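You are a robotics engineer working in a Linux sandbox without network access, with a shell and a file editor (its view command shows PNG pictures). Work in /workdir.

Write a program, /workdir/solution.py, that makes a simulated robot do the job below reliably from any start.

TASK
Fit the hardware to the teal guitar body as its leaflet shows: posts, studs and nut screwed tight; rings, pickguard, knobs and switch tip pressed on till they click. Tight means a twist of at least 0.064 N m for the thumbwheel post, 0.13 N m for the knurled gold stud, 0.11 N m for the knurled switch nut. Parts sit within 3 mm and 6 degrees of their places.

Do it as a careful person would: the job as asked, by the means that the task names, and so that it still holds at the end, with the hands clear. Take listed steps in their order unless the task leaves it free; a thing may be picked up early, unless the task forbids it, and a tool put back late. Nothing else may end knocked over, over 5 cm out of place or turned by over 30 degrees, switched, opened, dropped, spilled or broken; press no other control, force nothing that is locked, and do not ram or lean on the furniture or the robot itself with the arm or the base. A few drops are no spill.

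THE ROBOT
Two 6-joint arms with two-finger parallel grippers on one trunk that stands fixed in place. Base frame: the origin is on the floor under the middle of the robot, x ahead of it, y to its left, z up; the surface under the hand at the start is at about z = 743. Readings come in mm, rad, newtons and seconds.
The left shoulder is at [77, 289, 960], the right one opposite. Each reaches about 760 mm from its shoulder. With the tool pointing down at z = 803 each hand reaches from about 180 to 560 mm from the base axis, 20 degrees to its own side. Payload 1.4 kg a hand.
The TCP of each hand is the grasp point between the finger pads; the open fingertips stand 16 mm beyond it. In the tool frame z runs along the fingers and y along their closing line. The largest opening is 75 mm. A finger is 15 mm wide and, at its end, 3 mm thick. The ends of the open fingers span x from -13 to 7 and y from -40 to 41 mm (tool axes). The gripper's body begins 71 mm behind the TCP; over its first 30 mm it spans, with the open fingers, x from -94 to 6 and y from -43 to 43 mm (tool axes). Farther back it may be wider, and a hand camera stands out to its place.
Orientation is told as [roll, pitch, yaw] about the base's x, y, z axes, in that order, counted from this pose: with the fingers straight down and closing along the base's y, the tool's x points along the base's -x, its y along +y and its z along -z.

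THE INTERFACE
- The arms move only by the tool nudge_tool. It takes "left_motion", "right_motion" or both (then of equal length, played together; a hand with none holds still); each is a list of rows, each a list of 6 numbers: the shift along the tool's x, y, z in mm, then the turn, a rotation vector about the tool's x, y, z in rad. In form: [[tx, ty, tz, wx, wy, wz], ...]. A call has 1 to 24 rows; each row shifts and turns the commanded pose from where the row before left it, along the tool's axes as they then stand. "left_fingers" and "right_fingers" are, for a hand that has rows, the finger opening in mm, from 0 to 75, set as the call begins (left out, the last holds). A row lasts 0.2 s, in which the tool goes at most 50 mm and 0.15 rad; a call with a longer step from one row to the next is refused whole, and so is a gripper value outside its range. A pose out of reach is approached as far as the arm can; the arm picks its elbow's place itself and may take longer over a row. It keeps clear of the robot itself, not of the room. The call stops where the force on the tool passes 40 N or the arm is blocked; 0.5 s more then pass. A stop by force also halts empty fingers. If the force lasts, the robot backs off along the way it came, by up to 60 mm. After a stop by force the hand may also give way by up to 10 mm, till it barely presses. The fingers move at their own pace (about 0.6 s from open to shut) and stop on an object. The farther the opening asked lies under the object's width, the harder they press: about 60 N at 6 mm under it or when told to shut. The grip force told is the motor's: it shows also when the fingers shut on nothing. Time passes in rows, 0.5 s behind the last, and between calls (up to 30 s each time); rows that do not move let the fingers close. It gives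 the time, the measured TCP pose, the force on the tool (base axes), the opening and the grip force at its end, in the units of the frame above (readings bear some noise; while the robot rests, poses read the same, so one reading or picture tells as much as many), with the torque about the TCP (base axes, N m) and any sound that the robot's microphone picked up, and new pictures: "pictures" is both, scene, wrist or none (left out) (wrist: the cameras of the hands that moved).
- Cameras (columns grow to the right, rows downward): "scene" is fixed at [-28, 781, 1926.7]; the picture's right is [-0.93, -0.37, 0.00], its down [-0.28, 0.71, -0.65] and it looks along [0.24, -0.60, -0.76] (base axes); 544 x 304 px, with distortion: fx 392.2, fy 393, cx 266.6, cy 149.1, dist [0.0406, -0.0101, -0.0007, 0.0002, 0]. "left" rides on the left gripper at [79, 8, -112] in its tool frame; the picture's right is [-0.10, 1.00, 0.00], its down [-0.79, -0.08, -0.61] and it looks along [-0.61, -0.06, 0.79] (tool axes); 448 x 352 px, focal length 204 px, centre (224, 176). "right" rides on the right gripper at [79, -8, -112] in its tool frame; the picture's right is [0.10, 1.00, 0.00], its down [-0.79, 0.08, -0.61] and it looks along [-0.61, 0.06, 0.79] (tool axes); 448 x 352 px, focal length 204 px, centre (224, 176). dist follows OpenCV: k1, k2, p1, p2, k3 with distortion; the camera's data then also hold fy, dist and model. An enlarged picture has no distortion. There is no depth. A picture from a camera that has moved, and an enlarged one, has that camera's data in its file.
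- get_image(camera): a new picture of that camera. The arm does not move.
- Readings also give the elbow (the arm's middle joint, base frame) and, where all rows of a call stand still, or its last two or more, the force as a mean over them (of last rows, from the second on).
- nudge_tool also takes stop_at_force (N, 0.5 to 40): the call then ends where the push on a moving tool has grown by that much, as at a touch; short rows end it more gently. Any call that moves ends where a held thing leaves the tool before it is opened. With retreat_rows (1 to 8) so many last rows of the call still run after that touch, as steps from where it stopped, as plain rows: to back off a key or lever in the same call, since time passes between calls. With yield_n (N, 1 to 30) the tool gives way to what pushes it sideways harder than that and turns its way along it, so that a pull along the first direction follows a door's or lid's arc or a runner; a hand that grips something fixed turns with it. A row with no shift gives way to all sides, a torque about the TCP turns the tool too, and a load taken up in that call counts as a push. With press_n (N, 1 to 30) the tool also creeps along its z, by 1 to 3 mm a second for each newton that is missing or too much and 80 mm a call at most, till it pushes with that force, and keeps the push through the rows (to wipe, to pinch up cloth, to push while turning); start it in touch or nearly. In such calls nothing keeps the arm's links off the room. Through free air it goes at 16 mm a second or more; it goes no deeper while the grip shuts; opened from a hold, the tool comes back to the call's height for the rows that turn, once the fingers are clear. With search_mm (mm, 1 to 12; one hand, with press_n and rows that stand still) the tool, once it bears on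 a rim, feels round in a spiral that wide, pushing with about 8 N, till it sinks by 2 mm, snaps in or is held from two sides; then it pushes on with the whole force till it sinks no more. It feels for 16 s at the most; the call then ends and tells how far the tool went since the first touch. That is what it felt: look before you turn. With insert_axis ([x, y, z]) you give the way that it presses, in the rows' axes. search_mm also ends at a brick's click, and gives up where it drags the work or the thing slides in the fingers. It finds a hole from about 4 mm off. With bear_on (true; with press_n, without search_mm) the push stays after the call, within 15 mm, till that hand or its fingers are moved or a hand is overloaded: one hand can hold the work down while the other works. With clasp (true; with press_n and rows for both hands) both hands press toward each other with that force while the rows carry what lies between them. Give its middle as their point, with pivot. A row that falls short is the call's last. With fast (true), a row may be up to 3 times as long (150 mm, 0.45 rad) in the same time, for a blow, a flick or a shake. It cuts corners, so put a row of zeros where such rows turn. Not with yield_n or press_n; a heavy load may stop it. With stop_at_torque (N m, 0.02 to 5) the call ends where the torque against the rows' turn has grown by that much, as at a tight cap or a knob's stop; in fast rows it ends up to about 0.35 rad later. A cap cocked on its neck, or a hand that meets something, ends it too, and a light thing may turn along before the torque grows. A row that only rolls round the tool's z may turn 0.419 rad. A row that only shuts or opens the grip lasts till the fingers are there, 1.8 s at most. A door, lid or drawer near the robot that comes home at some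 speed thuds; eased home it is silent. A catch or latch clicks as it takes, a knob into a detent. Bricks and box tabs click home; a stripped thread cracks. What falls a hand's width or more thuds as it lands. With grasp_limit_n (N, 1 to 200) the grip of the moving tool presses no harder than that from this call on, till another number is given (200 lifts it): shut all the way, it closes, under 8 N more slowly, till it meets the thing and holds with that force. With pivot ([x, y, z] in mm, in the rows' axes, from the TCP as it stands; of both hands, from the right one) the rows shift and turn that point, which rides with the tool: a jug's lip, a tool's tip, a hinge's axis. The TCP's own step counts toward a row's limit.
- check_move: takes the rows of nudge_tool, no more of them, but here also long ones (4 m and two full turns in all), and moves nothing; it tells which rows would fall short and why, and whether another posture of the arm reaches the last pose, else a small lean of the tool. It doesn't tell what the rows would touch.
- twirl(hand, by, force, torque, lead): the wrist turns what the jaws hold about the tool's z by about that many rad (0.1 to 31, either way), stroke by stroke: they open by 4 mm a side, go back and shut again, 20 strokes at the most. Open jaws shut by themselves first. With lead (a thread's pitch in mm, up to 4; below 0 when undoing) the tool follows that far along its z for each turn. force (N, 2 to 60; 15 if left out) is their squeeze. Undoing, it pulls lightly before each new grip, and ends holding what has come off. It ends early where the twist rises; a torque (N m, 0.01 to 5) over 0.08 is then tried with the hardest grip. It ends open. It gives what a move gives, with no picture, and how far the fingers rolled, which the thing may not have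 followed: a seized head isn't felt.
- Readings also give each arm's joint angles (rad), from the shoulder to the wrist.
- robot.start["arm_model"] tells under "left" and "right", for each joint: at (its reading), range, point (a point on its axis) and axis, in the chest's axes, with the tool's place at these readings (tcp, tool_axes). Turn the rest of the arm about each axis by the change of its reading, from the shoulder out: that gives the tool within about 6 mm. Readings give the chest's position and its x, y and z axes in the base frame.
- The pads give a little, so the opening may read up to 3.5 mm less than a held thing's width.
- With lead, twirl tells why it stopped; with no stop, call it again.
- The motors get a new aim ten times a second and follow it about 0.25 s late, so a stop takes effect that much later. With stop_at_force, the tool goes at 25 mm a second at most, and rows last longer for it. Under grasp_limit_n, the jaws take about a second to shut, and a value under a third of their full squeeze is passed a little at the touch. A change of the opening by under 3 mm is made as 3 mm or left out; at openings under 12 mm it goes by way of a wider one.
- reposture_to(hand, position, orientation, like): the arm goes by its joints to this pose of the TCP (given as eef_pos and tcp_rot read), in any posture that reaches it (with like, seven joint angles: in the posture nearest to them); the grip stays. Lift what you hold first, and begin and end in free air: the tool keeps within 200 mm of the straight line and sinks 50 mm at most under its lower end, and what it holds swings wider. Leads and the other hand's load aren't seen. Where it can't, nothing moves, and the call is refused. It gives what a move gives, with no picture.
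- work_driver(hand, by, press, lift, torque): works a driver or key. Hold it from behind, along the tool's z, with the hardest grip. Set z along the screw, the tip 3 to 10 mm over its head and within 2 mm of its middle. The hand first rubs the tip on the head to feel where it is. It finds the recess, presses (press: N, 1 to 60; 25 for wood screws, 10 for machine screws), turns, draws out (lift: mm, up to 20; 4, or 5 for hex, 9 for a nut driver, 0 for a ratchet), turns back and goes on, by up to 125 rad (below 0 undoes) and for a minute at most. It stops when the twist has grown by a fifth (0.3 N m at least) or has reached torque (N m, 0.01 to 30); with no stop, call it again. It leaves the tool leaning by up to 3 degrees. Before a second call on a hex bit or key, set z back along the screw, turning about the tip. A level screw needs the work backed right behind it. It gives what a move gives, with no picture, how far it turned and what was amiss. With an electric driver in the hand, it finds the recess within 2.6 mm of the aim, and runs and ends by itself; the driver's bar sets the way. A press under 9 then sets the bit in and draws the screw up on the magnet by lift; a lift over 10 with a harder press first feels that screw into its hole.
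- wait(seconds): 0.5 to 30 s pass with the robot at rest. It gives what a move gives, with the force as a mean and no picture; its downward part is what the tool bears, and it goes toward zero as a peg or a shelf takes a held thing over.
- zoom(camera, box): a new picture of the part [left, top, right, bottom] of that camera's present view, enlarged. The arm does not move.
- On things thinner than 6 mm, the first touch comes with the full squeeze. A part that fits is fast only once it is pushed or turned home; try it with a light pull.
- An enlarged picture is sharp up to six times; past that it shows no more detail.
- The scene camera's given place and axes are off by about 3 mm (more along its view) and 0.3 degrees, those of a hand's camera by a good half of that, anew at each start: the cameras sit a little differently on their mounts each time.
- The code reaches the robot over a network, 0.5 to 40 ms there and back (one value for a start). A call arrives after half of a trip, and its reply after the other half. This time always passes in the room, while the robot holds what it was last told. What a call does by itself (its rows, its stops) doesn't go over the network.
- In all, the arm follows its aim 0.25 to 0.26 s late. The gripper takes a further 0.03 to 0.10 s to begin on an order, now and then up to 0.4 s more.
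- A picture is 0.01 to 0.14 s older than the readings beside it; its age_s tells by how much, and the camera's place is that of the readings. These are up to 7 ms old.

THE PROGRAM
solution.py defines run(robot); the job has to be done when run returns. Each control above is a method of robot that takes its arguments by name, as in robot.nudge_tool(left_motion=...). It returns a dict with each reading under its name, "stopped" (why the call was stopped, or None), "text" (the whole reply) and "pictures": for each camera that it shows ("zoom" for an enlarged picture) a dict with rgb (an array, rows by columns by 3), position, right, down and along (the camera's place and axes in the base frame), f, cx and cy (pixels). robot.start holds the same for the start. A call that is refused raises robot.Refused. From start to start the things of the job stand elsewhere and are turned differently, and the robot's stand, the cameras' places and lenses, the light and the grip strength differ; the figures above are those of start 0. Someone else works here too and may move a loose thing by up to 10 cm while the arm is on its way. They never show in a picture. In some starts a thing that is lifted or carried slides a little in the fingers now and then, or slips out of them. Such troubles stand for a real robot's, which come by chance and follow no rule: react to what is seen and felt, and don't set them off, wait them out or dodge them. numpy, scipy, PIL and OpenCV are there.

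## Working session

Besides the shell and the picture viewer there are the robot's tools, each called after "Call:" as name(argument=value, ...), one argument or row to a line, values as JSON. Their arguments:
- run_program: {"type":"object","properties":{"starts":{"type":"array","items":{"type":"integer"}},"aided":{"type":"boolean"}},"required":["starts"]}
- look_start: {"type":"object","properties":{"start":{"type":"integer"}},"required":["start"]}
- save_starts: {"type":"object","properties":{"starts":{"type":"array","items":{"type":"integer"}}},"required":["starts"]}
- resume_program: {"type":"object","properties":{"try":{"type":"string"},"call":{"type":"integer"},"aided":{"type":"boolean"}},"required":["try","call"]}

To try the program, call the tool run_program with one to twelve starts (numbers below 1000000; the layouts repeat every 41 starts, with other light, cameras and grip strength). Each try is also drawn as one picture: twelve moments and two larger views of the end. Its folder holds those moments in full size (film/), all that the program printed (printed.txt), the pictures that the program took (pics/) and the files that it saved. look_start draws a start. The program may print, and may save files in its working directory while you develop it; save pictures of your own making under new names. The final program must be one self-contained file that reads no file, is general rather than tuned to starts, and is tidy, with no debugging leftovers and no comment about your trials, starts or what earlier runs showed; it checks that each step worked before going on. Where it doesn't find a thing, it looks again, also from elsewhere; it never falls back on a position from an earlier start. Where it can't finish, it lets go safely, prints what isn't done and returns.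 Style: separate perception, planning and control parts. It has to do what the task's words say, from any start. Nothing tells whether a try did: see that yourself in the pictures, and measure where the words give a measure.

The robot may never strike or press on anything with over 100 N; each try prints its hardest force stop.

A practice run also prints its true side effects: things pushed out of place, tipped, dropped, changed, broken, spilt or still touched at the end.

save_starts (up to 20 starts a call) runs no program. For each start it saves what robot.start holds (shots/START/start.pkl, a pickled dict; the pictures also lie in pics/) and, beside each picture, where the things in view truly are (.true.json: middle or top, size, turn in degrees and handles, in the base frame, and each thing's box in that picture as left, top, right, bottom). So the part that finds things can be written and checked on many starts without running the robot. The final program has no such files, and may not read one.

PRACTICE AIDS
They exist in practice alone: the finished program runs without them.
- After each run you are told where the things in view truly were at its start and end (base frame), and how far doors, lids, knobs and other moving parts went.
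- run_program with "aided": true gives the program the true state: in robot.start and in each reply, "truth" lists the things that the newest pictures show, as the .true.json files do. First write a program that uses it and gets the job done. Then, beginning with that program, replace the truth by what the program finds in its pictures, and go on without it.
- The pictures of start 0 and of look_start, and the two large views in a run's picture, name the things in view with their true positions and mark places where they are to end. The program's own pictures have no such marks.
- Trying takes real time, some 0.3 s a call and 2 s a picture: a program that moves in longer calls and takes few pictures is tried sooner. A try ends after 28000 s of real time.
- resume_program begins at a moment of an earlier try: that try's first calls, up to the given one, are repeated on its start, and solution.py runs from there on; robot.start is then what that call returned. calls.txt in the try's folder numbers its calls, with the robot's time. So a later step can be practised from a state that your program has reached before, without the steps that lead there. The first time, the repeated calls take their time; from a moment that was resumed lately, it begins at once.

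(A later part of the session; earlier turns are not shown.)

```bash
cd /workdir; cat src/37_parts.py src/40_bench.py src/45_closeup.py
```

```text
# =====================================================================================================
# PERCEPTION 3: finding the parts
# =====================================================================================================

# For each colour, its range in redness, blueness and brightness (logarithms, against the table's green).
COLOUR_RANGES = np.array([
    [(-0.08, 0.08), (-0.14, 0.09), (-1.5, 0.6)], [(0.20, 0.37), (-0.17, 0.07), (-0.3, 2)],
    [(0.33, 0.53), (-2.0, -0.42), (-1.3, 2)], [(0.54, 2.0), (-2.0, -0.35), (-1.3, 2)],
    [(0.15, 0.34), (0.04, 0.30), (-4, -0.45)], [(0.15, 0.33), (0.05, 0.30), (-0.1, 2)],
    [(-3, -0.12), (0.10, 2), (-2, 2)]], np.float32)
COLOUR_BLUR = np.array([0.05, 0.08, 0.25], np.float32)


class Palette:
    """Tells colours apart in one picture, whose cast and exposure it takes from the green table."""

    def __init__(self, picture):
        shades = self.shades(picture.pyramid[2].reshape(-1, 3))
        green = (np.abs(shades[:, :2] + [0.2, 0.24]) < [0.11, 0.15]).all(1)
        usual = np.array([-0.18, -0.23, np.log(125)], np.float32)
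        self.green = np.median(shades[green], axis=0) if green.mean() > 0.06 else usual

    @staticmethod
    def shades(rgb):
        return np.concatenate([chroma(rgb), np.log(np.float32(rgb[..., 1:2]) + 8)], -1)

    def __call__(self, rgb):
        """How well each pixel goes with each colour, from 0 to 1."""
        shades = (self.shades(rgb) - self.green)[..., None, :]
        beyond = (shades - np.clip(shades, COLOUR_RANGES[..., 0], COLOUR_RANGES[..., 1])) / COLOUR_BLUR
        likeness = np.exp(-(beyond ** 2).sum(-1))
        likeness[..., CREAM] = np.maximum(likeness[..., CREAM], 0.8 * (rgb[..., :2].min(-1) > 235))
        return likeness


class Find:
    """A part as seen in a picture; its merit tells how well both edges and colours agree."""

    def __init__(self, kind, sighting, picture, palette, screens=()):
        self.kind, self.pose, self.support, self.merit = kind, sighting.pose, sighting.support, 0.0
        self.middle = apply(self.pose, kind.shape.middle)
        spots, colours = kind.shape.patches_from(self.pose, picture.eye, [*screens, *picture.hand])
        shown = picture.shows(spots)
        self.share = sighting.seen / max(kind.shape.outline_from(self.pose, picture.eye)[2].sum(), 1)
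        self.hue = 0.6
        if shown.sum() > 2:
            likeness = palette(sample(picture.smooth, picture.project(spots[shown])))
            self.hue = likeness[np.arange(len(likeness)), colours[shown]].mean()
        self.merit = self.support * (0.55 + 0.45 * min(self.hue / 0.8, 1)) * min(0.5 + self.share / 1.6, 1)


def resting(kind, place, yaw=0.0, tipped=0.0):
    """The pose of a part that rests on a level surface, its middle over a place on it."""
    pose = turn(Z * yaw) @ turn(Y * tipped)
    return shift(place - np.r_[apply(pose, kind.shape.middle)[:2], apply(pose, kind.shape.corners)[:, 2].min()]) @ pose


def locate(kind, guesses, picture, palette, reach, loose, screens=(), tries=1):
    """The best fit of a part from guesses that may be off by reach (mm) across the view."""
    shape = kind.shape
    middle = apply(guesses[0], shape.middle)
    if picture.depth(middle) < 40:
        return Find(kind, Sighting(guesses[0]), picture, palette)
    grain = 0.35 + shape.radius / 55
    coarse, fine = (picture.toward(middle, shape.radius + reach + 4, per_px) for per_px in (grain, grain / 2))
    field, colours = EdgeField(coarse, 1), palette(coarse.rgb)
    slid = sorted((field.slide(shape, guess, screens, reach, colours) for guess in guesses), key=lambda s: -s[0])
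    finds = []
    for _, guess in slid[:tries]:
        sighting = fit(shape, guess, [fine], screens, loose, (6, 3, 2))
        if picture.f / picture.depth(middle) > 2.5 / grain:
            sharp = fit(shape, sighting.pose, [picture], screens, loose, (4, 3), anchor=guess)
            sighting.pose = sharp.pose
        finds.append(Find(kind, sighting, picture, palette, screens))
    return max(finds, key=lambda find: find.merit)


def variations(kind, pose, yaws=(), leans=()):
    """A pose, and others turned about the vertical or leaning all ways."""
    middle = apply(pose, kind.shape.middle)
    turns = [Z * yaw * sign for yaw in yaws for sign in (-1, 1) if kind.folds or lean(pose) > 0.2]
    turns += [np.r_[way, 0] for angle in leans for way in circle(angle, sides=8)]
    return [pose] + [turn_about(middle, vector) @ pose for vector in turns]


def stencil(kind, pose, per_px):
    """A part's shadow from above as a filter that answers 1 to its colour within and none around."""
    size = 2 * int((kind.shape.radius + 8) / per_px) + 1
    mask = np.zeros((size, size), np.uint8)
    for solid in kind.shape.solids:
        corners = apply(pose, solid.corners)[:, :2] * [1, -1] / per_px + size // 2
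        cv2.fillConvexPoly(mask, cv2.convexHull(np.int32(corners.round())), 1)
    rim = cv2.dilate(mask, None, iterations=3) - cv2.dilate(mask, None)
    return np.float32(mask / mask.sum() - 0.7 * rim / rim.sum())


def likely_places(kind, view, colours, allowed, level, tipped):
    """Poses at which the view from above has a patch of a part's colour and outline."""
    per_px = (view.eye[2] - level) / view.f
    paint = np.float32(colours[..., kind.colours].max(-1) * view.filled)
    steps = 1 if not (kind.folds or tipped) else 12 if not kind.folds else 32
    yaws = (np.arange(steps) * 2 * np.pi / steps)[:steps // (kind.folds or 1)]
    scores = np.array([cv2.filter2D(paint, -1, stencil(kind, resting(kind, 0 * Z, yaw, tipped), per_px)) for yaw in yaws])
    best, poses = np.float32(scores.max(0) * allowed), []
    rise = apply(resting(kind, 0 * Z, 0, tipped), kind.shape.middle)[2] * 1.2
    while len(poses) < 6:
        _, score, _, (column, row) = cv2.minMaxLoc(best)
        if score < 0.27:
            break
        place = view.on_level([column + 0.5, row + 0.5], level + rise) - Z * rise
        poses.append(resting(kind, place, yaws[scores[:, row, column].argmax()], tipped))
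        cv2.circle(best, (column, row), int(0.75 * kind.shape.radius / per_px + 3), 0, -1)
    return poses


def search(kinds, picture, level, wanted, screens=(), toppled=False):
    """All that looks like one of these parts on a level; wanted tells for places on it whether to look there."""
    palette = Palette(picture)
    corners = np.clip(picture.on_level([(0, 0), (1, 0), (0, 1), (1, 1)] * picture.size, level), [100, -900, 0], [950, 900, 2e3])
    view = picture.from_above((corners.min(0) + corners.max(0)) / 2, np.ptp(corners, axis=0)[:2] / 2 + 10, 2.0)
    colours = palette(view.rgb)
    allowed = view.filled & wanted(view.on_level(np.dstack(np.meshgrid(*map(np.arange, view.size))), level))
    finds = []
    for kind in kinds:
        for tipped in [0, *kind.lying] if toppled else [0]:
            for pose in likely_places(kind, view, colours, allowed, level, tipped):
                guesses = variations(kind, pose, (0.06, 0.12, 0.2) if kind.folds else (0.25, 0.5, np.pi / 2, np.pi),
                                     (0.3, 0.6) if toppled and not tipped else ())
                if kind is PICKGUARD:
                    guesses += [shift(unit(picture.eye - origin(pose)) * 15) @ guess for guess in guesses]
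                finds.append(locate(kind, guesses, picture, palette, 5 + kind.shape.radius / 6,
                                    ((6, 6, 2), 0.2 if toppled else (0.015, 0.015, 0.2)), screens, 1 + toppled))
    return [find for find in finds if find.merit > 0.45]
# =====================================================================================================
# PERCEPTION 4: what lies where on the bench, and how high things stand there
# =====================================================================================================

CELL, GRID_CORNER, GRID_SIZE = 2.0, np.array([-60.0, -860.0]), np.array([500, 880])
GRID = GRID_CORNER + CELL * np.dstack(np.meshgrid(*map(np.arange, GRID_SIZE), indexing="ij"))
RACK_HEIGHT, CLUTTER_HEIGHT, TALL = 13.5, 28.0, 600.0
MAT = oblong(470, 340, x=-38)
TRUNK_FRONT, TRUNK_TOP = 105.0, 930.0


def cells(points):
    index = np.clip(np.rint((points[..., :2] - GRID_CORNER) / CELL), 0, GRID_SIZE - 1).astype(np.int32)
    return index[..., 0], index[..., 1]


def disc(radius):
    return cv2.getStructuringElement(cv2.MORPH_ELLIPSE, (2 * round(radius / CELL) + 1,) * 2)


def footprint(outline):
    return cv2.fillPoly(np.zeros(GRID_SIZE, np.uint8), [np.stack(cells(outline)[::-1], 1)], 1) > 0


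def grown(mask, radius):
    return cv2.distanceTransform(np.uint8(~mask), cv2.DIST_L2, 5) * CELL <= radius


def shrunk(mask, radius):
    return ~grown(~mask, radius)


class Relief:
    """Heights on the grid."""

    def __init__(self, heights, solids=()):
        heights = np.float32(heights).copy()
        for solid in solids:
            corners = np.stack(cells(solid.corners)[::-1], 1)
            low, high = corners.min(0), corners.max(0) + 1
            window = heights[low[1]:high[1], low[0]:high[0]]
            top = cv2.fillConvexPoly(np.zeros_like(window), cv2.convexHull(corners - low), solid.corners[:, 2].max())
            np.maximum(window, top, out=window)
        self.maps = {0: heights}

    def widened(self, margin):
        if margin not in self.maps:
            self.maps[margin] = cv2.dilate(self.maps[0], disc(margin))
        return self.maps[margin]

    def clearance(self, points, margin):
        """How high a set of points is over everything within a margin of them."""
        return (points[..., 2] - self.widened(margin)[cells(points)]).min(-1)


class Part:
    """One piece of hardware. It has no pose while it is not known where it is, and a seat once it is fitted."""

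    def __init__(self, kind):
        self.kind, self.pose, self.seat = kind, None, None

    @property
    def middle(self):
        return apply(self.pose, self.kind.shape.middle)

    @property
    def solids(self):
        return [] if self.pose is None else self.kind.shape.placed(self.pose)


def overlap(a, b):
    """Whether two parts or finds cannot both be where they seem to be."""
    small, large = sorted((a, b), key=lambda thing: thing.kind.shape.radius)
    if large.kind is RING and small.kind.shape.radius < 25:
        return False
    outline = cv2.convexHull(np.float32(apply(large.pose, large.kind.shape.corners)[:, :2]))[:, 0]
    return inside(outline, small.middle) > -2


def assign(parts, finds, least):
    """Give parts the poses of the finds that suit them best, taken all together."""
    places = []
    for find in sorted(finds, key=lambda f: -f.merit - 0.003 * f.kind.shape.radius):
        place = next((place for place in places if overlap(place[0], find)), None)
        if place is None:
            places.append([find])
        elif find.kind.shape.radius > 0.6 * place[0].kind.shape.radius:
            place.append(find)
    options = [[[find for find in place if find.kind is part.kind] for place in places] for part in parts]
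    scores = np.array([[sum(w * find.merit for w, find in zip((1, 0.1), fitting)) for fitting in row] for row in options])
    for row, column in zip(*linear_sum_assignment(np.maximum(scores.reshape(len(parts), -1), least), maximize=True)):
        if scores[row, column] > least:
            parts[row].pose = options[row][column][0].pose
            say('  assigned', parts[row].kind.name, scores[row, column], parts[row].middle, lean(parts[row].pose))  #D


class Bench:
    """All that is known of the workplace."""

    def __init__(self, body):
        self.body, self.table = body, body[2, 3] - BODY_HEIGHT
        self.parts = [Part(kind) for kind, _ in STEPS]
        self.seen, self.green, self.covered = np.zeros((3, *GRID_SIZE), bool)
        self.ground = np.full(GRID_SIZE, self.table + CLUTTER_HEIGHT)
        self.guitar = Shape().add(BODY, np.eye(4))

    @property
    def missing(self):
        return [part for part in self.parts if part.pose is None]

    def solids(self, without=None):
        return [solid for part in self.parts if part is not without for solid in part.solids]

    def around(self, part, place, radius=70):
        """The solids near a place, other than a part's own."""
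        solids = self.solids(part) + BODY.placed(self.body) + [BODY_SLAB.moved(self.body)]
        return [solid for solid in solids if length(solid.middle - place) < radius + solid.radius]

    def on_body(self, outline):
        return apply(self.body, np.c_[outline, np.zeros(len(outline))])

    def move_body(self, pose):
        self.body = pose
        for part in self.parts:
            if part.seat is not None:
                part.pose = pose @ part.seat

    def record_fitted(self, part, seat):
        """A part that is fast becomes a landmark on the body; one with some play only hides what is behind it."""
        part.seat, part.pose = seat, self.body @ seat
        if part.kind.torque or part.kind.clicks:
            self.guitar.add(part.kind.shape, seat)
        else:
            self.guitar.solids += part.kind.shape.placed(seat)

    def take_stock(self, pictures):
        """Look for the missing parts on the table: first standing as they should, then lying any way."""
        area = ~footprint(self.on_body(body_rim())) & (GRID[..., 0] > 150) & (GRID[..., 0] < 830)
        finds = []
        for toppled, least in ((False, 0.72), (True, 0.5)):
            kinds = list(dict.fromkeys(part.kind for part in self.missing))
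            for picture in pictures if kinds else ():
                finds += search(kinds, picture, self.table, lambda points: area[cells(points)], self.solids(), toppled)
            known = [part for part in self.parts if part.pose is not None]
            if kinds:
                assign(self.missing, [find for find in finds if not any(overlap(find, part) for part in known)], least)

    def chart(self, pictures):
        """Work out the heights of everything but the guitar and its parts, from where the table is not bare."""
        points = np.dstack([GRID, np.full(GRID_SIZE, self.table)])
        for picture in pictures:
            pixels = np.clip(picture.project(points), -1e4, 1e4) / 4
            seen = picture.shows(points) & (sample(picture.clear, pixels) > 0.5)
            green = sample(np.float32(Palette(picture)(picture.pyramid[2])[..., GREEN]), pixels) > 0.3
            self.seen |= seen
            self.green |= seen & green
            self.covered |= seen & ~green & (sample(picture.clear_of(self.solids()), pixels) > 0.5)
        mat = footprint(self.on_body(MAT))
        bare = grown(shrunk(self.green, 4), 4) | mat
        tall = grown(shrunk(~bare, 48), 64) & ~bare
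        near, far = cells(np.array([[150, 0], [340, 0]]))[0]
        table_begins = near + (~tall[near:far]).argmax(0)
        before_table = (np.arange(GRID_SIZE[0])[:, None] < table_begins) & (~tall[near:far]).any(0)
        things = grown(shrunk(self.covered & ~bare & ~tall, 3), 3)
        _, labels, boxes, _ = cv2.connectedComponentsWithStats(np.uint8(grown(things, 10)))
        heights = np.where(boxes[:, 2:4].max(1) * CELL > 160, RACK_HEIGHT, CLUTTER_HEIGHT)[labels]
        self.ground = self.table + np.select([before_table, tall, things], [0, TALL, heights], 0)

    def relief(self, without=None):
        heights = np.where(footprint(self.on_body(body_rim())), self.body[2, 3], self.ground)
        heights = np.maximum(heights, np.where(GRID[..., 0] < TRUNK_FRONT, TRUNK_TOP, 0))
        return Relief(heights, BODY.placed(self.body) + self.solids(without))

    def free_spots(self, part):
        """Places, some way apart, on the table or the body's top where a part can be put down with room round it."""
        heights = self.relief(part).widened(0)
        top = footprint(self.on_body(body_rim())) & ~footprint(self.on_body(oblong(330, 96, x=5)))
        flat = (self.green & (heights < self.table + 0.5)) | (shrunk(top, 4) & (heights < self.body[2, 3] + 0.5))
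        room = cv2.distanceTransform(np.uint8(flat), cv2.DIST_L2, 5) * CELL - part.kind.shape.radius
        room = np.where((GRID[..., 0] < 620) & (np.abs(GRID[..., 1]) < 620), np.minimum(room, 30), 0)
        spots = []
        while room.max() > 6:
            cell = np.unravel_index(room.argmax(), room.shape)
            spots.append(np.r_[GRID[cell], heights[cell]])
            cv2.circle(room, (int(cell[1]), int(cell[0])), int(55 / CELL), 0, -1)
        return spots
# =====================================================================================================
# PERCEPTION 5: close looks with a hand's camera
# =====================================================================================================

def sight_part(arm, bench, part, reach):
    """Look at a loose part that may be reach (mm) from where it is thought to be; return the picture."""
    kind, far = part.kind, reach > 6
    picture = arm.picture_of(apply(part.pose, kind.shape.corners), reach + 8)
    screens = bench.around(part, part.middle)
    guesses = variations(kind, part.pose, (0.06,) * far)
    find = locate(kind, guesses, picture, Palette(picture), reach, (4, 0.05) if far else (1.5, 0.03), screens)
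    say('  part', reach, 'sup', find.support, 'hue', find.hue, 'merit', find.merit, 'moved', find.middle - part.middle, 'lean', lean(find.pose), 'foot', find.pose[2, 3] - bench.table)  #D
    keep('part', picture, kind=kind.name, pose=find.pose, guess=part.pose, tool=arm.tool, reach=reach)  #D
    if find.merit < 0.4:
        raise Lost(f"the {kind.name} is not where it was")
    part.pose = settled(kind, find.pose)
    return picture


def settled(kind, pose):
    """A pose that leans by no more than the pictures can tell, set upright."""
    middle = apply(pose, kind.shape.middle)
    return turn_about(middle, swing(pose[:3, 2], Z)) @ pose if lean(pose) * kind.shape.radius < 1.0 else pose


def sight_grip(arm, loose=0.5, screens=()):
    """Measure how the held part sits in the fingers; return the picture."""
    shape, tool = arm.held.kind.shape, arm.tool
    picture = arm.picture_of(apply(tool @ arm.grip, shape.corners), 7)
    axes = np.kron(np.eye(2), tool[:3, :3])
    prior = axes @ np.diag((loose * np.array([1, 0.6, 1, 0.015, 0.05, 0.015])) ** -2) @ axes.T
    per_mm = picture.f / 145
    reaches = [round(reach * per_mm) for reach in (3, 1.6, 0.9) if reach < 2 * loose] + [4, 3]
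    sighting = fit(shape, tool @ arm.grip, [picture], screens, prior, reaches)
    say('  grip', 'sup', sighting.support, 'change', six(inverse(arm.grip) @ inverse(tool) @ sighting.pose), 'y', apply(inverse(tool) @ sighting.pose, shape.middle))  #D
    keep('grip', picture, kind=arm.held.kind.name, pose=sighting.pose, guess=tool @ arm.grip, tool=tool)  #D
    arm.grip, arm.held.pose = inverse(tool) @ sighting.pose, sighting.pose
    return picture


def sight_body(arm, bench, place, loose, close=(), screens=()):
    """Measure the body's pose round a place on it."""
    picture = arm.picture_of(apply(bench.body, [place]), 75)
    guess = bench.body
    if loose > 2:
        guess = EdgeField(picture, 150 / picture.f).slide(bench.guitar, guess, screens, 3 * loose)[1]
    level = turn_about(apply(guess, place), swing(guess[:3, 2], Z)) @ guess
    sighting = fit(bench.guitar, guess, [picture], screens, (loose, (0.006, 0.006, 0.02)), (9, 5, 3), level, place)
    if close:
        sighting = fit(bench.guitar, sighting.pose, [picture, *close], screens, (loose, (0.006, 0.006, 0.02)), (3,), level, place)
    say('  body', 'sup', sighting.support, 'moved', apply(sighting.pose, place) - apply(bench.body, place), np.degrees(rotvec(sighting.pose @ inverse(level))), 'sd', sighting.spread[:3])  #D
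    keep('body', picture, pose=sighting.pose, guess=guess, tool=arm.tool)  #D
    if sighting.support < 0.35:
        raise Trouble("the body is not where it was")
    bench.move_body(sighting.pose)
```

```bash
cd /workdir; cat src/50_planning.py src/60_arm.py
```

```text
# =====================================================================================================
# PLANNING: which hand takes a part how, where it is put down on the way, and the paths between
# =====================================================================================================

PAD = np.array([-0.3, 0, 11.5])     # the middle of a fingertip's pad
FINGERTIP = np.array([(-4.8, 0, 16.3), (5.0, 0, 16.3)])
PICK_GAP, RELEASE_GAP = 5.0, 2.5    # between each open finger and the part
MOVE_COST = 4.0                     # of putting a part down and taking it again


def points_on(solid, pitch):
    """Points on a solid's surface, about a pitch apart."""
    shares = np.array([(i, j, 24 - i - j) for i in range(25) for j in range(25 - i)]) / 24
    points = np.vstack([solid.corners, *(shares @ solid.corners[ConvexHull(solid.corners).simplices])])
    spaced = np.unique(np.rint(points / pitch), axis=0, return_index=True)[1]
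    return points[np.union1d(spaced, np.arange(len(solid.corners)))]


FINGER_POINTS = np.vstack([points_on(FINGERS[1][0], 7), points_on(FINGERS[1][1], 25)])
TIP_POINTS = np.array([point for point in points_on(FINGERS[1][0], 1.6) if point[2] > 2])
BULK_POINTS = np.vstack([points_on(solid, 40) for solid in (
    PALM, Solid([(x, y, z) for x in (-90, 4) for y in (-42, 42) for z in (-210, -101)]),
    Solid([(79 + x, y, -112 + z) for x, z in ((4, 12), (-14, -2), (8, -30), (26, -12)) for y in (-25, 25)]))])


def finger_points(opening, points=FINGER_POINTS):
    one = points + Y * np.minimum(opening, 75)[..., None, None] / 2
    return np.concatenate([one, one * [1, -1, 1]], -2)


def carried_by(tools, points):
    return points @ np.swapaxes(tools[..., :3, :3], -1, -2) + tools[..., None, :3, 3]


def tilt_of(tools):
    return np.arctan2(-tools[..., 2, 0], -tools[..., 2, 2])


def elbow_room(arm, tools):
    """How freely the arm can still move about these poses (rad); a nearly straight elbow counts as a limit."""
    angles = arm.as_read(backward(arm.base, tools))
    return np.minimum(leeway(angles), np.nan_to_num(angles[..., 2] - 0.5) / 2)


def pose_costs(arm, tools, opening, relief):
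    """How awkward each tool pose is; infinite where it is out of reach or touches something."""
    room, tilt, side = elbow_room(arm, tools), tilt_of(tools), np.abs(tools[..., 2, 1])
    possible = (room > 0.03) & (tilt > -0.85) & (tilt < 1.0) & (side < 0.45)
    possible[possible] = elbow_room(arm, shift(0, 0, 45) @ tools[possible]) > 0
    cost = (30 * np.maximum(0.3 - room, 0) ** 2 + 4 * tilt ** 2 + 30 * side ** 2)[possible]
    fingers = carried_by(tools[possible], finger_points(np.broadcast_to(opening, possible.shape)[possible]))
    bulk = carried_by(tools[possible], BULK_POINTS)
    for points, margin, headroom, penalty in ((fingers, 0, -1.5, np.inf), (fingers, 2, -1.5, 3), (fingers, 6, -1.5, 0.7),
                                              (bulk, 4, 2, np.inf), (bulk, 12, 7, 3), (bulk, 24, 14, 1)):
        cost += np.where(relief.clearance(points, margin) < headroom, penalty, 0)
    costs = np.full(possible.shape, np.inf)
    costs[possible] = cost
    return costs


@cache
def grasps_of(kind):
    """Tool poses in a part's frame, their widths, and costs that grow away from the part's middle."""
    grasps = []
    for x, y, yaw, width in kind.grips:
        for tilt in np.radians(np.arange(-180, 180, 5)):
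            hand = hand_pose(0 * Z, yaw, tilt) @ shift(-PAD)
            height = kind.floor + max(-apply(hand, FINGERTIP)[:, 2].min(), 4)
            grasps.append((shift(x, y, height) @ hand, width, np.hypot(x, y) / 12 + 5 * (not 6 < width < 60)))
    return [np.array(column) for column in zip(*grasps)]


def look_alikes(kind, pose):
    """The poses that a part's symmetry makes equal to this one."""
    if not kind.folds and lean(pose) > 0.05:
        pose = pose @ turn(Z * np.arctan2(pose[2, 1], pose[2, 0]))
    count = kind.folds or 24
    return np.array([pose @ turn(Z * 2 * np.pi * k / count) for k in range(count)])


class Station:
    """A pose of a part; for each arm and grasp, the cost of holding it there and the tool pose that does it."""

    def __init__(self, kind, pose, arms, relief, table, fitting=False):
        grasps, widths, grasp_costs = grasps_of(kind)
        tools = look_alikes(kind, pose)[:, None] @ grasps
        foot = apply(pose, kind.shape.corners)[:, 2].min()
        tools[..., 2, 3] += np.clip(foot + 0.8 * (kind.floor > 0) - carried_by(tools, FINGERTIP)[..., 2].min(-1), 0, 3.5)
        openings = widths + 2 * (RELEASE_GAP if fitting else PICK_GAP)
        afloat = shift(0, 0, max(table - foot, 0)) @ tools
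        costs = np.array([pose_costs(arm, afloat, openings, relief) for arm in arms]) + grasp_costs / 2
        if fitting:
            costs += (4 if kind.torque else 15) * tilt_of(tools) ** 2 + grasp_costs
        self.pose, self.costs = pose, costs.min(1)
        self.tools = tools[costs.argmin(1), np.arange(len(grasps))]


class Move:
    """One arm takes a part by a grasp (the tool's pose in the part's frame) and brings it to a target."""

    def __init__(self, arm, grasp, width, target, last):
        self.arm, self.grasp, self.width, self.target, self.last = arm, grasp, width, target, last


def resting_poses(bench, part):
    """Poses in which a part might be put down between two moves."""
    kind = part.kind
    ways = [(yaw, 0) for yaw in np.arange(0, 2 * np.pi / (kind.folds or 12), np.pi / 6)]
    if lean(part.pose) > 0.8 and not kind.folds:
        ways += [(yaw, kind.lying[0]) for yaw in np.arange(8) * np.pi / 4 if len(kind.lying)]
    return [resting(kind, spot, *way) for spot in bench.free_spots(part) for way in ways
            if spot[2] < bench.table + 1 or not way[1]]


def next_move(bench, arms, part, goal=None):
    """The first move of the cheapest chain that takes a part to its goal or, with none, out of the way."""
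    kind, relief = part.kind, bench.relief(part)
    start = Station(kind, part.pose, arms, relief, bench.table)
    stations = [] if goal is None else [Station(kind, goal, arms, relief, bench.table, fitting=True)]
    if goal is None or (start.costs + stations[0].costs).min() >= start.costs.min() + stations[0].costs.min() + MOVE_COST:
        stations += [Station(kind, pose, arms, relief, bench.table) for pose in resting_poses(bench, part)]
    if not stations:
        raise Trouble(f"there is no room to put the {kind.name} down")
    costs = np.array([station.costs for station in stations])
    remaining = np.array([length(origin(station.pose) - part.middle) / 400 for station in stations])
    if goal is not None:
        stopover = remaining + MOVE_COST * (2 if kind in (POST, STUD) else 1)
        remaining = np.r_[0, np.full(len(stations) - 1, np.inf)]
        for _ in range(3):
            onward = (costs + remaining[:, None, None]).min(0)
            remaining = np.minimum(remaining, (costs + onward).min((1, 2)) + stopover)
    totals = start.costs + costs + remaining[:, None, None]
    station, arm, grasp = np.unravel_index(totals.argmin(), totals.shape)
    say('plan', kind.name, 'n', len(stations), 'total', totals.min(), 'pick', start.costs[arm, grasp], 'put', costs[station, arm, grasp], arms[arm].side, 'tilt', tilt_of(start.tools[arm, grasp]), tilt_of(stations[station].tools[arm, grasp]), 'from', part.middle, 'to', station, origin(stations[station].pose), 'mins', start.costs.min(1), costs[0].min(1))  #D
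    if np.isinf(totals.min()):
        raise Trouble(f"the hands have no way to move the {kind.name}")
    return Move(arms[arm], inverse(part.pose) @ start.tools[arm, grasp], grasps_of(kind)[1][grasp], stations[station].pose,
                goal is not None and station == 0)


def handiest(arm, target, relief, gap):
    """Of the poses that are equal to a target, the one to which the arm best brings the part as it holds it."""
    targets = look_alikes(arm.held.kind, target)
    for rise in (0, 2, 5):
        costs = pose_costs(arm, shift(Z * rise) @ targets @ inverse(arm.grip), arm.width + 2 * gap, relief)
        if np.isfinite(costs.min()):
            return targets[costs.argmin()]
    raise Trouble(f"the {arm.held.kind.name} cannot be put there as it is held")


def within_reach(arm, tool, rise):
    """A pose so far over another, or as near to that as the arm reaches."""
    inward = unit(np.r_[(arm.base - origin(tool))[:2], 0])
    poses = np.array([shift(Z * rise + inward * way) @ tool for way in range(0, 60, 3)])
    return poses[np.argmax(np.minimum(elbow_room(arm, poses), 0))]


def paced(arm, path, speed):
    """A dense path of angles, cut into rows that are eased in and out; speed is in mm a row."""
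    places = forward(arm.base, path)[:, :3, 3]
    steps = np.maximum(np.linalg.norm(np.diff(places, axis=0), axis=1), 300 * np.abs(np.diff(path, axis=0)).max(1))
    along = np.r_[0, np.cumsum(steps + 1e-6)]
    return np.column_stack([np.interp(eased(along[-1] / speed) * along[-1], along, joint) for joint in path.T])


def route(arm, goal, relief, load, opening, speed):
    """Angles that take the tool to a pose: over what is low, and round what is tall."""
    start, end = arm.angles, backward(arm.base, goal)
    if leeway(arm.as_read(end)) < -0.02:
        raise Trouble(f"a pose is out of the {arm.side} arm's reach")
    points = np.vstack([finger_points(opening), BULK_POINTS, load])
    tucked = [np.r_[angles[0], 0.25, 1.8, 1.09, 0, 0] for angles in (start, (start + end) / 2, end)]
    options = []
    for vias in ([], tucked[1:2], tucked[:1], tucked[2:], tucked[::2]):
        stops = [start, *vias, end]
        tools = forward(arm.base, np.vstack([np.linspace(a, b, 60) for a, b in zip(stops, stops[1:])]))
        for margin in (12, 4, 0):
            lift = np.maximum(16 - relief.clearance(carried_by(tools, points), margin), 0)
            scrapes = (lift > 200).sum()
            lift[lift > 200] = 0
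            lift = np.minimum(np.maximum.accumulate(lift), np.maximum.accumulate(lift[::-1])[::-1])
            window = np.lib.stride_tricks.sliding_window_view
            lift = window(window(np.pad(lift, 16, "edge"), 17).max(1), 17).mean(1)
            raised = tools.copy()
            raised[:, 2, 3] += lift
            path = backward(arm.base, raised)
            if leeway(arm.as_read(path)).min() > -0.15:
                options.append((scrapes * 3 + len(vias) + (12 - margin) / 2, len(options), path))
        if options and min(options)[0] <= len(vias):
            break
    if not options:
        raise Trouble(f"the {arm.side} arm has no free way")
    path = min(options)[2]
    legs = [np.linspace(start, path[0], 8), path, np.linspace(path[-1], end, 8)]
    return np.vstack([paced(arm, leg, speed) for leg in legs if np.ptp(leg, axis=0).max() > 1e-4] + [end])


def viewpoint(arm, eye, yaw, tilt, relief=None):
    """The tool pose nearest to a wished place of its camera that the arm can take."""
    changes = np.random.default_rng(0).normal(size=(600, 5)) * np.linspace(0, 4, 600)[:, None]
    tools = np.array([hand_pose(eye + 40 * c[:3], yaw + 0.2 * c[3], tilt + 0.08 * c[4]) for c in changes])
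    tools = tools @ shift(-origin(arm.mount))
    good = (elbow_room(arm, tools) > 0.06) & (tools[:, 2, 3] > BODY_LEVEL + 65) & (tools[:, 0, 3] > 230)
    if relief is not None:
        good &= relief.clearance(carried_by(tools, np.vstack([finger_points(75), BULK_POINTS])), 24) > 20
    if not good.any():
        raise Trouble(f"the {arm.side} arm cannot look from there")
    return tools[good][np.argmin((changes[good] ** 2).sum(1))]


def finger_room(tools, width, solids):
    """How far each finger can open from a part (mm) before it comes near one of the solids; below 0 if it has no place."""
    gaps = np.arange(0, 8.5, 0.5)
    points = carried_by(tools[..., None, :, :], finger_points(width + 2 * gaps, TIP_POINTS))
    free = np.ones(points.shape[:-2], bool)
    for solid in solids:
        free &= solid.gap(points.reshape(-1, 3)).reshape(points.shape[:-1]).min(-1) > 0.5
    return (np.cumprod(free, -1).sum(-1) - 1) * 0.5


def upright_grasp(kind, yaw):
    return hand_pose(Z * kind.floor, yaw) @ shift(-PAD[0], 0, -FINGERTIP[0, 2])


def turning_range(arm, bench, part):
    """The yaws of the hand, clockwise, through which it can turn a part that stands in its thread, and the room there."""
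    place, width = shift(origin(part.pose)), part.kind.grips[0][3]
    yaws = np.arctan2(*(part.middle - arm.base)[1::-1]) + np.arange(2.2, -2.2, -0.045)
    tools = np.array([place @ upright_grasp(part.kind, yaw) for yaw in yaws])
    room = finger_room(shift(-1.5 * Z) @ tools, width, bench.around(part, part.middle, 20))
    good = (room >= 3) & (elbow_room(arm, tools) > 0.12) & (bench.relief(part).clearance(carried_by(tools, BULK_POINTS), 12) > 7)
    runs = [run[good[run]] for run in np.split(np.arange(len(yaws)), np.flatnonzero(~good))]
    run = max(runs, key=len)
    if len(run) < 6:
        raise Trouble(f"the {arm.side} hand has no room to turn the {part.kind.name}")
    return yaws[run[0]], yaws[run[-1]], room[run].min()
# =====================================================================================================
# CONTROL 1: one arm with soft, sticky joints, and its camera
# =====================================================================================================

STIFFNESS = np.array([80, 80, 80, 10, 10, 10]) * 1e3     # N mm / rad
LAG = np.array([(-4.3, -10, -10, -7, -7.5, -7.5),        # rad by which a motor trails its aim, either way
                (4.3, 7.5, 7, 7, 7.5, 7.5)]) * 1e-3
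PLAY = np.array([2.7, 1.2, 0.8, 1.0, 1.4, 0.5]) * 1e-3   # rad by which a link trails its motor
SCATTER = np.array([1.8, 4, 5, 4, 2.5, 2.5]) * 1e-3      # rad by which a joint that moves misses its mark
SHOULDER, ROLL = np.eye(6)[[1, 5]]
ROW_LIMITS = np.array([49, 0.148])                       # mm and rad
VIEW = np.array([448, 352])


class Stopped(Trouble):
    """The robot ended a motion early."""


def fewest_joints(jacobian, error):
    """Turns that undo an error with as few joints as will do, since each that moves adds its own scatter."""
    options = []
    for used in (np.arange(1, 64)[:, None] >> np.arange(6)) & 1:
        part = jacobian * used
        step = np.linalg.solve(part.T @ part + 20 * np.eye(6), part.T @ error)
        options.append((16 * length(part @ step - error) ** 2 + length(part * SCATTER) ** 2, step))
    return min(options, key=lambda option: option[0])[1]


class Arm:
    def __init__(self, robot, side):
        self.robot, self.side, self.sign = robot, side, 1 if side == "left" else -1
        self.base = np.array([60.0, 300.0 * self.sign, 959.9])
        self.mount, self.f = camera_mount(self.sign), robot.start["pictures"][side]["f"]
        self.errors = np.zeros(12)
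        self.motors, self.slack = None, np.zeros(6)
        self.trim = np.zeros((2, 6))    # by which the motors are found to trail more than usual
        self.sounds = []
        self.held, self.grip, self.width = None, None, 0.0    # the part in the fingers, its pose and width there
        self.absorb(robot.start)
        self.aim, self.adrift = self.motors.copy(), True

    # ---- readings

    def absorb(self, reply):
        def read(name):
            return np.array(reply[f"{self.side}_{name}"], float)

        q, sign = read("joint angles"), self.sign
        motors = np.array([-sign * q[0], q[1], q[3], q[4], sign * (q[5] - np.pi / 2), sign * q[6]])
        roll, pitch, yaw = read("tcp_rot")
        by_pose = backward(self.base, shift(read("eef_pos")) @ turn(Z * yaw) @ turn(Y * pitch) @ turn(X * roll) @ DOWN)
        if np.abs(by_pose - motors).max() < 0.008:
            motors = (motors + by_pose) / 2
        if self.motors is not None:
            self.slack = np.clip(self.slack - (motors - self.motors), -PLAY, PLAY)
        self.motors, self.opening, self.moment = motors, float(read("opening")), read("moment")
        self.force = read("mean force" if f"{self.side}_mean force" in reply else "contact_force")
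        self.sounds += [str(value) for name, value in reply.items() if "sound" in name or "heard" in name]
        return reply

    @property
    def links(self):
        return self.motors + self.slack

    @property
    def angles(self):
        return self.links + self.errors[:6] + self.errors[6:12] * (self.links - USUAL_ANGLES)

    @property
    def tool(self):
        return forward(self.base, self.angles)

    def as_read(self, angles):
        return USUAL_ANGLES + (angles - self.errors[:6] - USUAL_ANGLES) / (1 + self.errors[6:12])

    # ---- pictures

    @property
    def screens(self):
        return hand_solids(self.tool, self.opening)

    def finder(self, tool=None):
        """A blank picture with the whole view's geometry."""
        return Picture(np.zeros((*VIEW[::-1], 0)), self.f, VIEW / 2, (self.tool if tool is None else tool) @ self.mount)

    def picture(self, middle=VIEW / 2, zoom=1.0):
        half = VIEW / zoom / 2
        middle = np.clip(middle, half, VIEW - half)
        if zoom > 1.05:
            shot = self.robot.zoom(camera=self.side, box=np.r_[middle - half, middle + half].tolist())["pictures"]["zoom"]
        else:
            shot = self.robot.get_image(camera=self.side)["pictures"][self.side]
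        return Picture(shot["rgb"], shot["f"], (shot["cx"], shot["cy"]), self.tool @ self.mount, self.screens)

    def picture_of(self, points, margin):
        """The closest picture that shows the points with so many mm around them."""
        finder = self.finder()
        pixels = np.clip(finder.project(points), 0, VIEW)
        extent = np.ptp(pixels, axis=0) + 2 * margin * self.f / max(np.median(finder.depth(points)), 50)
        return self.picture((pixels.min(0) + pixels.max(0)) / 2, np.clip((VIEW / extent).min(), 1, 6))

    def panorama(self, zoom=4):
        """The half of the view that the hand leaves free, pieced together from enlarged pictures."""
        tiles = [self.picture(VIEW * (column + 0.5, row + 0.5) / zoom, zoom * 0.99)
                 for row in range((zoom + 1) // 2) for column in range(zoom)]
        return pieced_together(self.picture(), tiles)

    # ---- motion

    def synchronise(self):
        """Give the robot an absolute aim, since rows only ever move it by differences."""
        pose = forward(self.base, self.aim)
        orientation = Rotation.from_matrix((pose @ DOWN)[:3, :3]).as_euler("xyz").tolist()
        try:
            reply = self.robot.reposture_to(hand=self.side, position=origin(pose).tolist(), orientation=orientation)
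        except self.robot.Refused:
            return
        self.adrift = bool(self.absorb(reply)["stopped"])

    def rows(self, aims):
        poses = forward(self.base, np.vstack([self.aim, aims]))
        steps = np.linalg.inv(poses[:-1]) @ poses[1:]
        return np.c_[steps[:, :3, 3], Rotation.from_matrix(steps[:, :3, :3]).as_rotvec()]

    def play(self, aims, opening=None, **options):
        """Send aims for the motors, a fifth of a second each."""
        aims = np.clip(aims, RANGES[:, 0] + 0.004, RANGES[:, 1] - 0.004)
        longest = ROW_LIMITS * (3 if options.get("fast") else 1)
        while (sizes := np.linalg.norm(self.rows(aims).reshape(-1, 2, 3), axis=2) / longest).max() > 1:
            aims = np.vstack([np.linspace(a, b, int(size) + 2)[1:] for a, b, size in zip([self.aim, *aims], aims, sizes.max(1))])
        if opening is not None:
            options[f"{self.side}_fingers"] = float(np.clip(opening, 0, 75))
        for part in np.array_split(aims, -(-len(aims) // 24)):
            reply = self.absorb(self.robot.nudge_tool(**{f"{self.side}_motion": self.rows(part).tolist()}, **options))
            self.aim = part[-1]
            failure = reply["stopped"] or next((name for name in reply if "out of reach" in name), None)
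            if failure:
                self.aim, self.adrift = self.motors.copy(), True
                raise Stopped(f"the {self.side} arm: {failure}")

    def lead_at(self, angles):
        """How far below or above the links the aims must lie to move them; the shoulder's share grows with its load."""
        out = length((origin(joint_frames(self.base, angles)[4]) - self.base)[:2])
        return LAG * (1 + SHOULDER * np.interp(out, (280, 420, 490), (0, 0.6, 1.1))) + np.outer([-1, 1], PLAY) + self.trim

    def learn(self, ways, wanted):
        """Take note of how far the joints that were led down (-1) or up (1) fell short."""
        short = np.clip(wanted - self.links, LAG[0], LAG[1])
        self.trim = np.clip(self.trim + 0.25 * short * (ways == [[-1], [1]]), 0.8 * LAG[0], -0.8 * LAG[0])

    def follow(self, path, opening=None, rest=1, free=True, fingers_first=False, **options):
        """Move through true joint angles, with aims that lead by as much as friction and play take up."""
        path = self.as_read(np.asarray(path))
        limits, lead, aims = self.lead_at(path[-1]), self.aim - self.links, []
        for angles, step in zip(path, np.diff(np.vstack([self.links, path]), axis=0)):
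            lead = np.clip(np.clip(lead, *limits) + step * np.ptp(limits, axis=0) / 0.001, *limits)
            aims.append(angles + lead)
        self.play([self.aim] * fingers_first + aims + aims[-1:] * rest, opening, **options)
        if free and rest:
            self.learn(np.select(lead == limits, (-1, 1), 0), path[-1])

    def step(self, turns, free=True, rows=1, **options):
        """Turn some joints a little, while the aims of the others rest in the middle of their friction."""
        limits, wanted, before = self.lead_at(self.motors), self.links + turns, self.motors
        aim = wanted + np.select([turns < 0, turns > 0], limits, limits.mean(0) - self.slack)
        self.play(np.linspace(aim - turns, aim, rows + 1)[1:], **options)
        if free:
            self.learn(np.sign(turns), wanted + np.sign(turns) * SCATTER * (np.abs(self.motors - before) < 0.0008))

    def relax(self, rows=1, **options):
        """Bring all aims to where the joints neither push nor move."""
        self.play(np.linspace(self.aim, self.motors + self.lead_at(self.motors).mean(0), rows + 1)[1:], **options)

    def miss(self, pose, point):
        """The shift of a point on the tool, and the turn, that are still lacking to a pose."""
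        return np.r_[apply(pose, point) - apply(self.tool, point), rotvec(pose @ inverse(self.tool))]

    def settle(self, pose, point, weights, tries=8):
        """Close in on a pose till the weighted miss is under 1."""
        for _ in range(tries):
            error = weights @ self.miss(pose, point)
            say('   settle', _, self.miss(pose, point) * [1, 1, 1, 57, 57, 57], length(error))  #D
            if length(error) < 1:
                break
            self.step(fewest_joints(weights @ jacobian_at(self.base, self.angles, apply(self.tool, point)), error))

    def line(self, start, end, speed):
        """Angles along a straight line that is eased in and out; speed is in mm a row."""
        span = max(length(origin(end) - origin(start)), 150 * length(rotvec(end @ inverse(start))))
        path = backward(self.base, np.array([blend(start, end, share) for share in eased(span / speed)]))
        if leeway(self.as_read(path)).min() < -0.02:
            raise Trouble(f"a pose is out of the {self.side} arm's reach")
        return path

    def glide(self, pose, speed=12.0, **options):
        self.follow(self.line(self.tool, pose, speed), **options)

    def push(self, pose, point, force):
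        """Aim so far beyond a pose that the joints' springs press a point of the tool down with a force (N)."""
        angles = backward(self.base, pose)
        give = -force * jacobian_at(self.base, angles, point)[2] / STIFFNESS
        aim = self.as_read(angles) + give + np.clip(give, *self.lead_at(angles))
        self.play(np.vstack([np.linspace(self.aim, aim, 7)[1:], aim, aim]))
```

```bash
cd /workdir; cat src/70_survey.py src/80_skills.py
```

```text
# =====================================================================================================
# CONTROL 2: moving about the bench, and looking it over
# =====================================================================================================

class Robot:
    """Both arms and the bench. One arm works at a time, while the other is parked."""

    def __init__(self, robot):
        self.arms = self.left, self.right = [Arm(robot, side) for side in ("left", "right")]
        self.bench = None

    def travel(self, arm, goal, opening=None):
        for other in self.arms:
            if other is not arm:
                self.park(other)
        self.move(arm, goal, opening)

    def park(self, arm):
        pose = hand_pose([270, 350 if arm is self.left else -310, 960])
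        if length(origin(arm.tool) - origin(pose)) > 30:
            self.move(arm, pose)

    def move(self, arm, goal, opening=None):
        if arm.adrift:
            arm.synchronise()
        relief = Relief(np.full(GRID_SIZE, BODY_LEVEL)) if self.bench is None else self.bench.relief(arm.held)
        load = np.zeros((0, 3)) if arm.held is None else apply(arm.grip, arm.held.kind.shape.corners)
        widest = max(arm.opening, opening or 0)
        arm.follow(route(arm, goal, relief, load, widest, 30 if arm.held is None else 22), opening, rest=2)


class Surveyor:
    """Finds the body, the errors of the arms and the parts."""

    CALIBRATION_VIEWS = [(0, 0, 290, 0, 0.1), (40, 40, 190, -1.4, 0), (-40, -50, 190, -0.7, 0.4),
                         (-40, 40, 180, 0, -0.2), (30, -30, 250, 0.7, 0.4), (0, 30, 190, 1.4, 0)]

    def __init__(self, robot):
        self.robot = robot
        self.views = {arm: [] for arm in robot.arms}

    def note_view(self, arm, sighting, picture):
        self.views[arm].append((arm.links, inverse(sighting.pose) @ picture.camera))
        body, errors = fit_arms(self.views)
        for each in errors:
            each.errors = errors[each]
        return body

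    def first_sight(self):
        for arm, eye in ((self.robot.right, (250, -170, 1110)), (self.robot.left, (250, 60, 1110)),
                         (self.robot.right, (350, -220, 1130))):
            self.robot.travel(arm, viewpoint(arm, np.array(eye), 0, 0.05))
            picture = arm.picture()
            sighting = find_body(picture)
            if sighting.support > 0.55:
                return self.note_view(arm, sighting, picture)
        raise Trouble("the guitar body is not to be seen")

    def calibrate(self):
        for arm in self.robot.arms:
            arm.mount = fit_mount(arm.picture_of(apply(arm.tool, fingers_shape(75).edges[:, :3]), 6), arm.mount, arm.opening)
        body = self.first_sight()
        for arm, along in ((self.robot.right, -20), (self.robot.left, -130)):
            for x, y, distance, roll, tilt in self.CALIBRATION_VIEWS:
                middle = apply(body, [along + x, y, 0])
                yaw = np.arctan2(*(middle - arm.base)[1::-1]) + roll
                eye = apply(hand_pose(middle, yaw, tilt), distance * np.array([0.3, 0, -0.954]))
                self.robot.travel(arm, viewpoint(arm, eye, yaw, tilt))
                picture = arm.picture((VIEW[0] / 2, 0), 1.3)
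                sighting = match_body(body, picture, 40)
                if sighting.support < 0.55:
                    sighting = find_body(picture)
                say(arm.side, 'cal', sighting.support, origin(sighting.pose) - origin(body))  #D
                if sighting.support > 0.55:
                    body = self.note_view(arm, sighting, picture)
            if len(self.views[arm]) < 3:
                raise Trouble(f"the {arm.side} camera does not see the body")
        self.robot.bench = Bench(body)

    def look_over(self):
        robot, bench = self.robot, self.robot.bench
        x, y = bench.body[:2, 3]
        pictures = []
        for arm, *eye, yaw, tilt in [(robot.left, x, y + 230, 1.5, 0.1), (robot.left, x - 20, y + 420, 0, 0.2),
                                     (robot.left, x, y + 600, -1.5, 0.1), (robot.left, 200, y + 420, 0, 0),
                                     (robot.right, x, y - 130, -1.5, 0.1), (robot.right, x - 20, y - 300, 0, 0.2),
                                     (robot.right, 200, y - 300, 0, 0)]:
            robot.travel(arm, viewpoint(arm, np.r_[eye, bench.table + 350], yaw, tilt))
            pictures.append(arm.panorama())
            keep('survey', pictures[-1], G=bench.body, side=arm.side)  #D
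        bench.take_stock(pictures)
        bench.chart(pictures)
# =====================================================================================================
# CONTROL 3: taking, placing, pressing and screwing
# =====================================================================================================

WRIST_DRAG = 0.16     # N m that the wrist's friction may add to the torque that it tells


class Hand:
    """What one arm can do with one part."""

    def __init__(self, robot, arm, part):
        self.robot, self.arm, self.bench, self.part, self.kind = robot, arm, robot.bench, part, part.kind

    # ---- taking and letting go

    def hover(self, grasp):
        """How far over its grasp the fingers are just clear of the part."""
        pose = self.part.pose
        return apply(pose, self.kind.shape.corners)[:, 2].max() - apply(pose @ grasp, FINGERTIP)[:, 2].min() + 6

    def approach(self, grasp):
        self.robot.travel(self.arm, within_reach(self.arm, self.part.pose @ grasp, self.hover(grasp) + 30), 75)
        sight_part(self.arm, self.bench, self.part, 16)

    def straddle(self, grasp, opening):
        """Lower the open fingers round the part."""
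        arm, part = self.arm, self.part
        for height, tolerances in ((self.hover(grasp), (2, 2, 4)), (0, (1.3, 1.3, 0.8))):
            weights = np.diag(1 / np.r_[tolerances, 0.04, 0.04, 0.03 if self.kind.folds else 0.1])
            arm.glide(shift(Z * (height + 1)) @ part.pose @ grasp, 7, opening=opening if height else None)
            for _ in range(3):
                arm.settle(shift(Z * height) @ part.pose @ grasp, PAD, weights, 5)
                sight_part(arm, self.bench, part, 5)
                say(' take', height, arm.miss(shift(Z * height) @ part.pose @ grasp, PAD)[:3], arm.force)  #D
                if length(weights @ arm.miss(shift(Z * height) @ part.pose @ grasp, PAD)) < 1.4:
                    break

    def check_grip(self, width):
        say(' closed', self.arm.opening, width, self.arm.force)  #D
        if not -4.5 < self.arm.opening - width < 2:
            raise Lost(f"the fingers missed the {self.kind.name}")

    def take(self, grasp, width):
        arm = self.arm
        self.straddle(grasp, width + 2 * PICK_GAP)
        arm.play([arm.aim], 0)
        self.check_grip(width)
        arm.held, arm.width = self.part, width
        arm.grip = inverse(arm.tool) @ self.part.pose
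        arm.grip = shift(-Y * apply(arm.grip @ grasp, PAD)[1]) @ arm.grip
        arm.glide(within_reach(arm, arm.tool, 16), 5)
        sight_grip(arm, 1.0)

    def let_go(self):
        arm = self.arm
        gap = finger_room(shift(Z) @ arm.tool, arm.width, self.bench.around(self.part, origin(arm.tool), 50))
        self.part.pose = arm.tool @ arm.grip
        arm.relax()
        arm.held = None
        arm.glide(within_reach(arm, arm.tool, 35), 8, opening=arm.width + 2 * max(gap, RELEASE_GAP), fingers_first=True)

    def fall(self):
        """How the held part's foot shifts, per rad, when the shoulder alone lowers it."""
        arm = self.arm
        return jacobian_at(arm.base, arm.angles, origin(arm.tool @ arm.grip))[:3] @ SHOULDER

    def lower(self, depth):
        self.arm.step(SHOULDER * depth / -self.fall()[2], False, 4)

    def put_down(self, target):
        arm = self.arm
        target = handiest(arm, target, self.bench.relief(self.part), PICK_GAP)
        self.robot.travel(arm, shift(Z * 20) @ target @ inverse(arm.grip))
        sight_grip(arm, 1.0)
        arm.glide(shift(Z * 7) @ target @ inverse(arm.grip), 6)
        self.lower(17)
        say(' down', six(inverse(target) @ arm.tool @ arm.grip), (arm.aim - arm.links) * 1e3, arm.lead_at(arm.motors)[1] * 1e3)  #D
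        self.let_go()
        sight_part(arm, self.bench, self.part, 10)

    # ---- fitting; a seat is the fitted part's pose in the body's frame

    def look(self, seat, loose=1.0):
        """The part's pose in its seat's frame."""
        arm, bench, part = self.arm, self.bench, self.part
        if arm.held is None:
            picture = sight_part(arm, bench, part, 5 * loose)
        else:
            picture = sight_grip(arm, min(loose / 2, 1), bench.around(part, origin(arm.tool)))
        sight_body(arm, bench, origin(seat), loose, [picture], part.solids)
        say(' at', six(inverse(bench.body @ seat) @ part.pose), 'F', arm.force, 'open', arm.opening)  #D
        return inverse(bench.body @ seat) @ part.pose

    def over(self, seat, height):
        """The tool's pose with the held part so high over its seat."""
        return self.bench.body @ seat @ shift(Z * height) @ inverse(self.arm.grip)

    def bring(self, seat):
        """Carry the part over its seat; return the seat, turned as suits the hand."""
        body = self.bench.body
        seat = inverse(body) @ handiest(self.arm, body @ seat, self.bench.relief(self.part), RELEASE_GAP)
        self.robot.travel(self.arm, self.over(seat, self.kind.entries[0] + 12))
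        self.look(seat, 4)
        return seat

    def aim(self, seat, level, height, tolerance):
        """Hold the part so high over a level that the shoulder alone would lower it onto its seat's axis there."""
        arm, span = self.arm, self.kind.shape.radius
        drift = self.fall() / -self.fall()[2]
        weights = np.diag([1 / tolerance, 1 / tolerance, 1.4 / height, 40, 40, 0.8 * span / tolerance if self.kind.folds else 4])
        weights[:2, 2] = drift[:2] / tolerance
        for _ in range(5):
            pose = shift(-drift * height) @ self.over(seat, level)
            if length(weights @ arm.miss(pose, origin(arm.grip))) < 1.25:
                break
            arm.settle(pose, origin(arm.grip), weights)
            self.look(seat)

    def enter(self, seat, level):
        """Lower the held part past a level over its seat at which it meets the body."""
        for _ in range(6):
            self.arm.glide(self.over(seat, level + 4), 5)
            self.look(seat)
            self.aim(seat, level, 2.2, 0.35 if self.kind in HUMBUCKERS else 0.5)
            self.lower(self.arm.tool[2, 3] - self.over(seat, level - 6)[2, 3])
            if self.look(seat)[2, 3] < level - 1.8:
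                return
            say(' MISSED')  #D
        raise Trouble(f"the {self.kind.name} does not go in")

    def insert(self, seat):
        for level in self.kind.entries:
            self.enter(seat, level)
        self.arm.glide(self.over(seat, self.kind.rest), 4, free=False)

    def press(self, seat, force):
        """Push the held part down and ease off again; tell how high over its seat it is then."""
        arm = self.arm
        height = (inverse(self.bench.body @ seat) @ arm.tool @ arm.grip)[2, 3]
        arm.push(self.over(seat, height), origin(arm.tool @ arm.grip), force)
        say(' pressed', force, arm.force, arm.sounds, six(inverse(self.bench.body @ seat) @ arm.tool @ arm.grip))  #D
        arm.relax(4)
        return self.look(seat)[2, 3]

    # ---- screwing

    def yaw(self):
        straight = np.arctan2(*(self.part.middle - self.arm.base)[1::-1])
        return straight + wrap(heading(self.arm.tool @ DOWN) - straight)

    def stroke(self, start, end, sink=0.0, pace=0.14, **options):
        """Turn the hand about the part's axis, from one yaw to another."""
        yaws = np.linspace(start, end, int(abs(end - start) / pace) + 2)[1:]
        tools = np.array([shift(origin(self.part.pose) - Z * sink) @ upright_grasp(self.kind, yaw) for yaw in yaws])
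        self.arm.follow(backward(self.arm.base, tools), **options)

    def holds_against(self, torque):
        """Twist the gripped part a little farther; tell whether it stands the torque."""
        for yaw in self.yaw() - np.arange(1, 8) * 0.025:
            self.stroke(yaw, yaw, rest=0, free=False)
            say('  twist', (self.arm.aim - self.arm.motors)[5] * 1e3, self.yaw(), self.arm.moment, self.arm.force)  #D
            if self.arm.moment[2] > torque:
                return True
        return False

    def screw(self, seat):
        """Turn the part, which stands loose in its thread, stroke by stroke till it is tight."""
        arm, part, width = self.arm, self.part, self.kind.grips[0][3]
        torque = self.kind.torque + WRIST_DRAG
        first, last, gap = turning_range(arm, self.bench, part)
        grasp = inverse(part.pose) @ shift(origin(part.pose)) @ upright_grasp(self.kind, first)
        self.approach(grasp)
        self.straddle(grasp, width + 2 * gap)
        turned, seen = 0.0, 0.0
        while turned < 70:
            try:
                self.stroke(first, last, 1.0, opening=0, fingers_first=True, rest=0, free=False, stop_at_torque=torque)
            except Stopped:
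                say('  stopped', turned, self.yaw(), first, last)  #D
                if self.holds_against(torque):
                    arm.held, arm.width, arm.grip = part, width, inverse(arm.tool) @ part.pose
                    return
            self.check_grip(width)
            turned += max(first - self.yaw(), 0.5)
            say(' stroke', turned, first, last, gap, arm.moment, arm.force, arm.opening)  #D
            self.stroke(self.yaw(), first, pace=0.3, opening=width + 2 * gap, fingers_first=True, fast=True)
            if turned > seen + 2.5:
                seen = turned
                self.look(seat)
                first, last, gap = turning_range(arm, self.bench, part)
                if abs(first - self.yaw()) > 0.1:
                    self.stroke(self.yaw(), first, -2.0, 0.3, fast=True)
            arm.settle(shift(origin(part.pose)) @ upright_grasp(self.kind, first), PAD, np.diag([0.6, 0.6, 0.8, 20, 20, 8]), 4)
        raise Trouble(f"the {self.kind.name} does not get tight")
```

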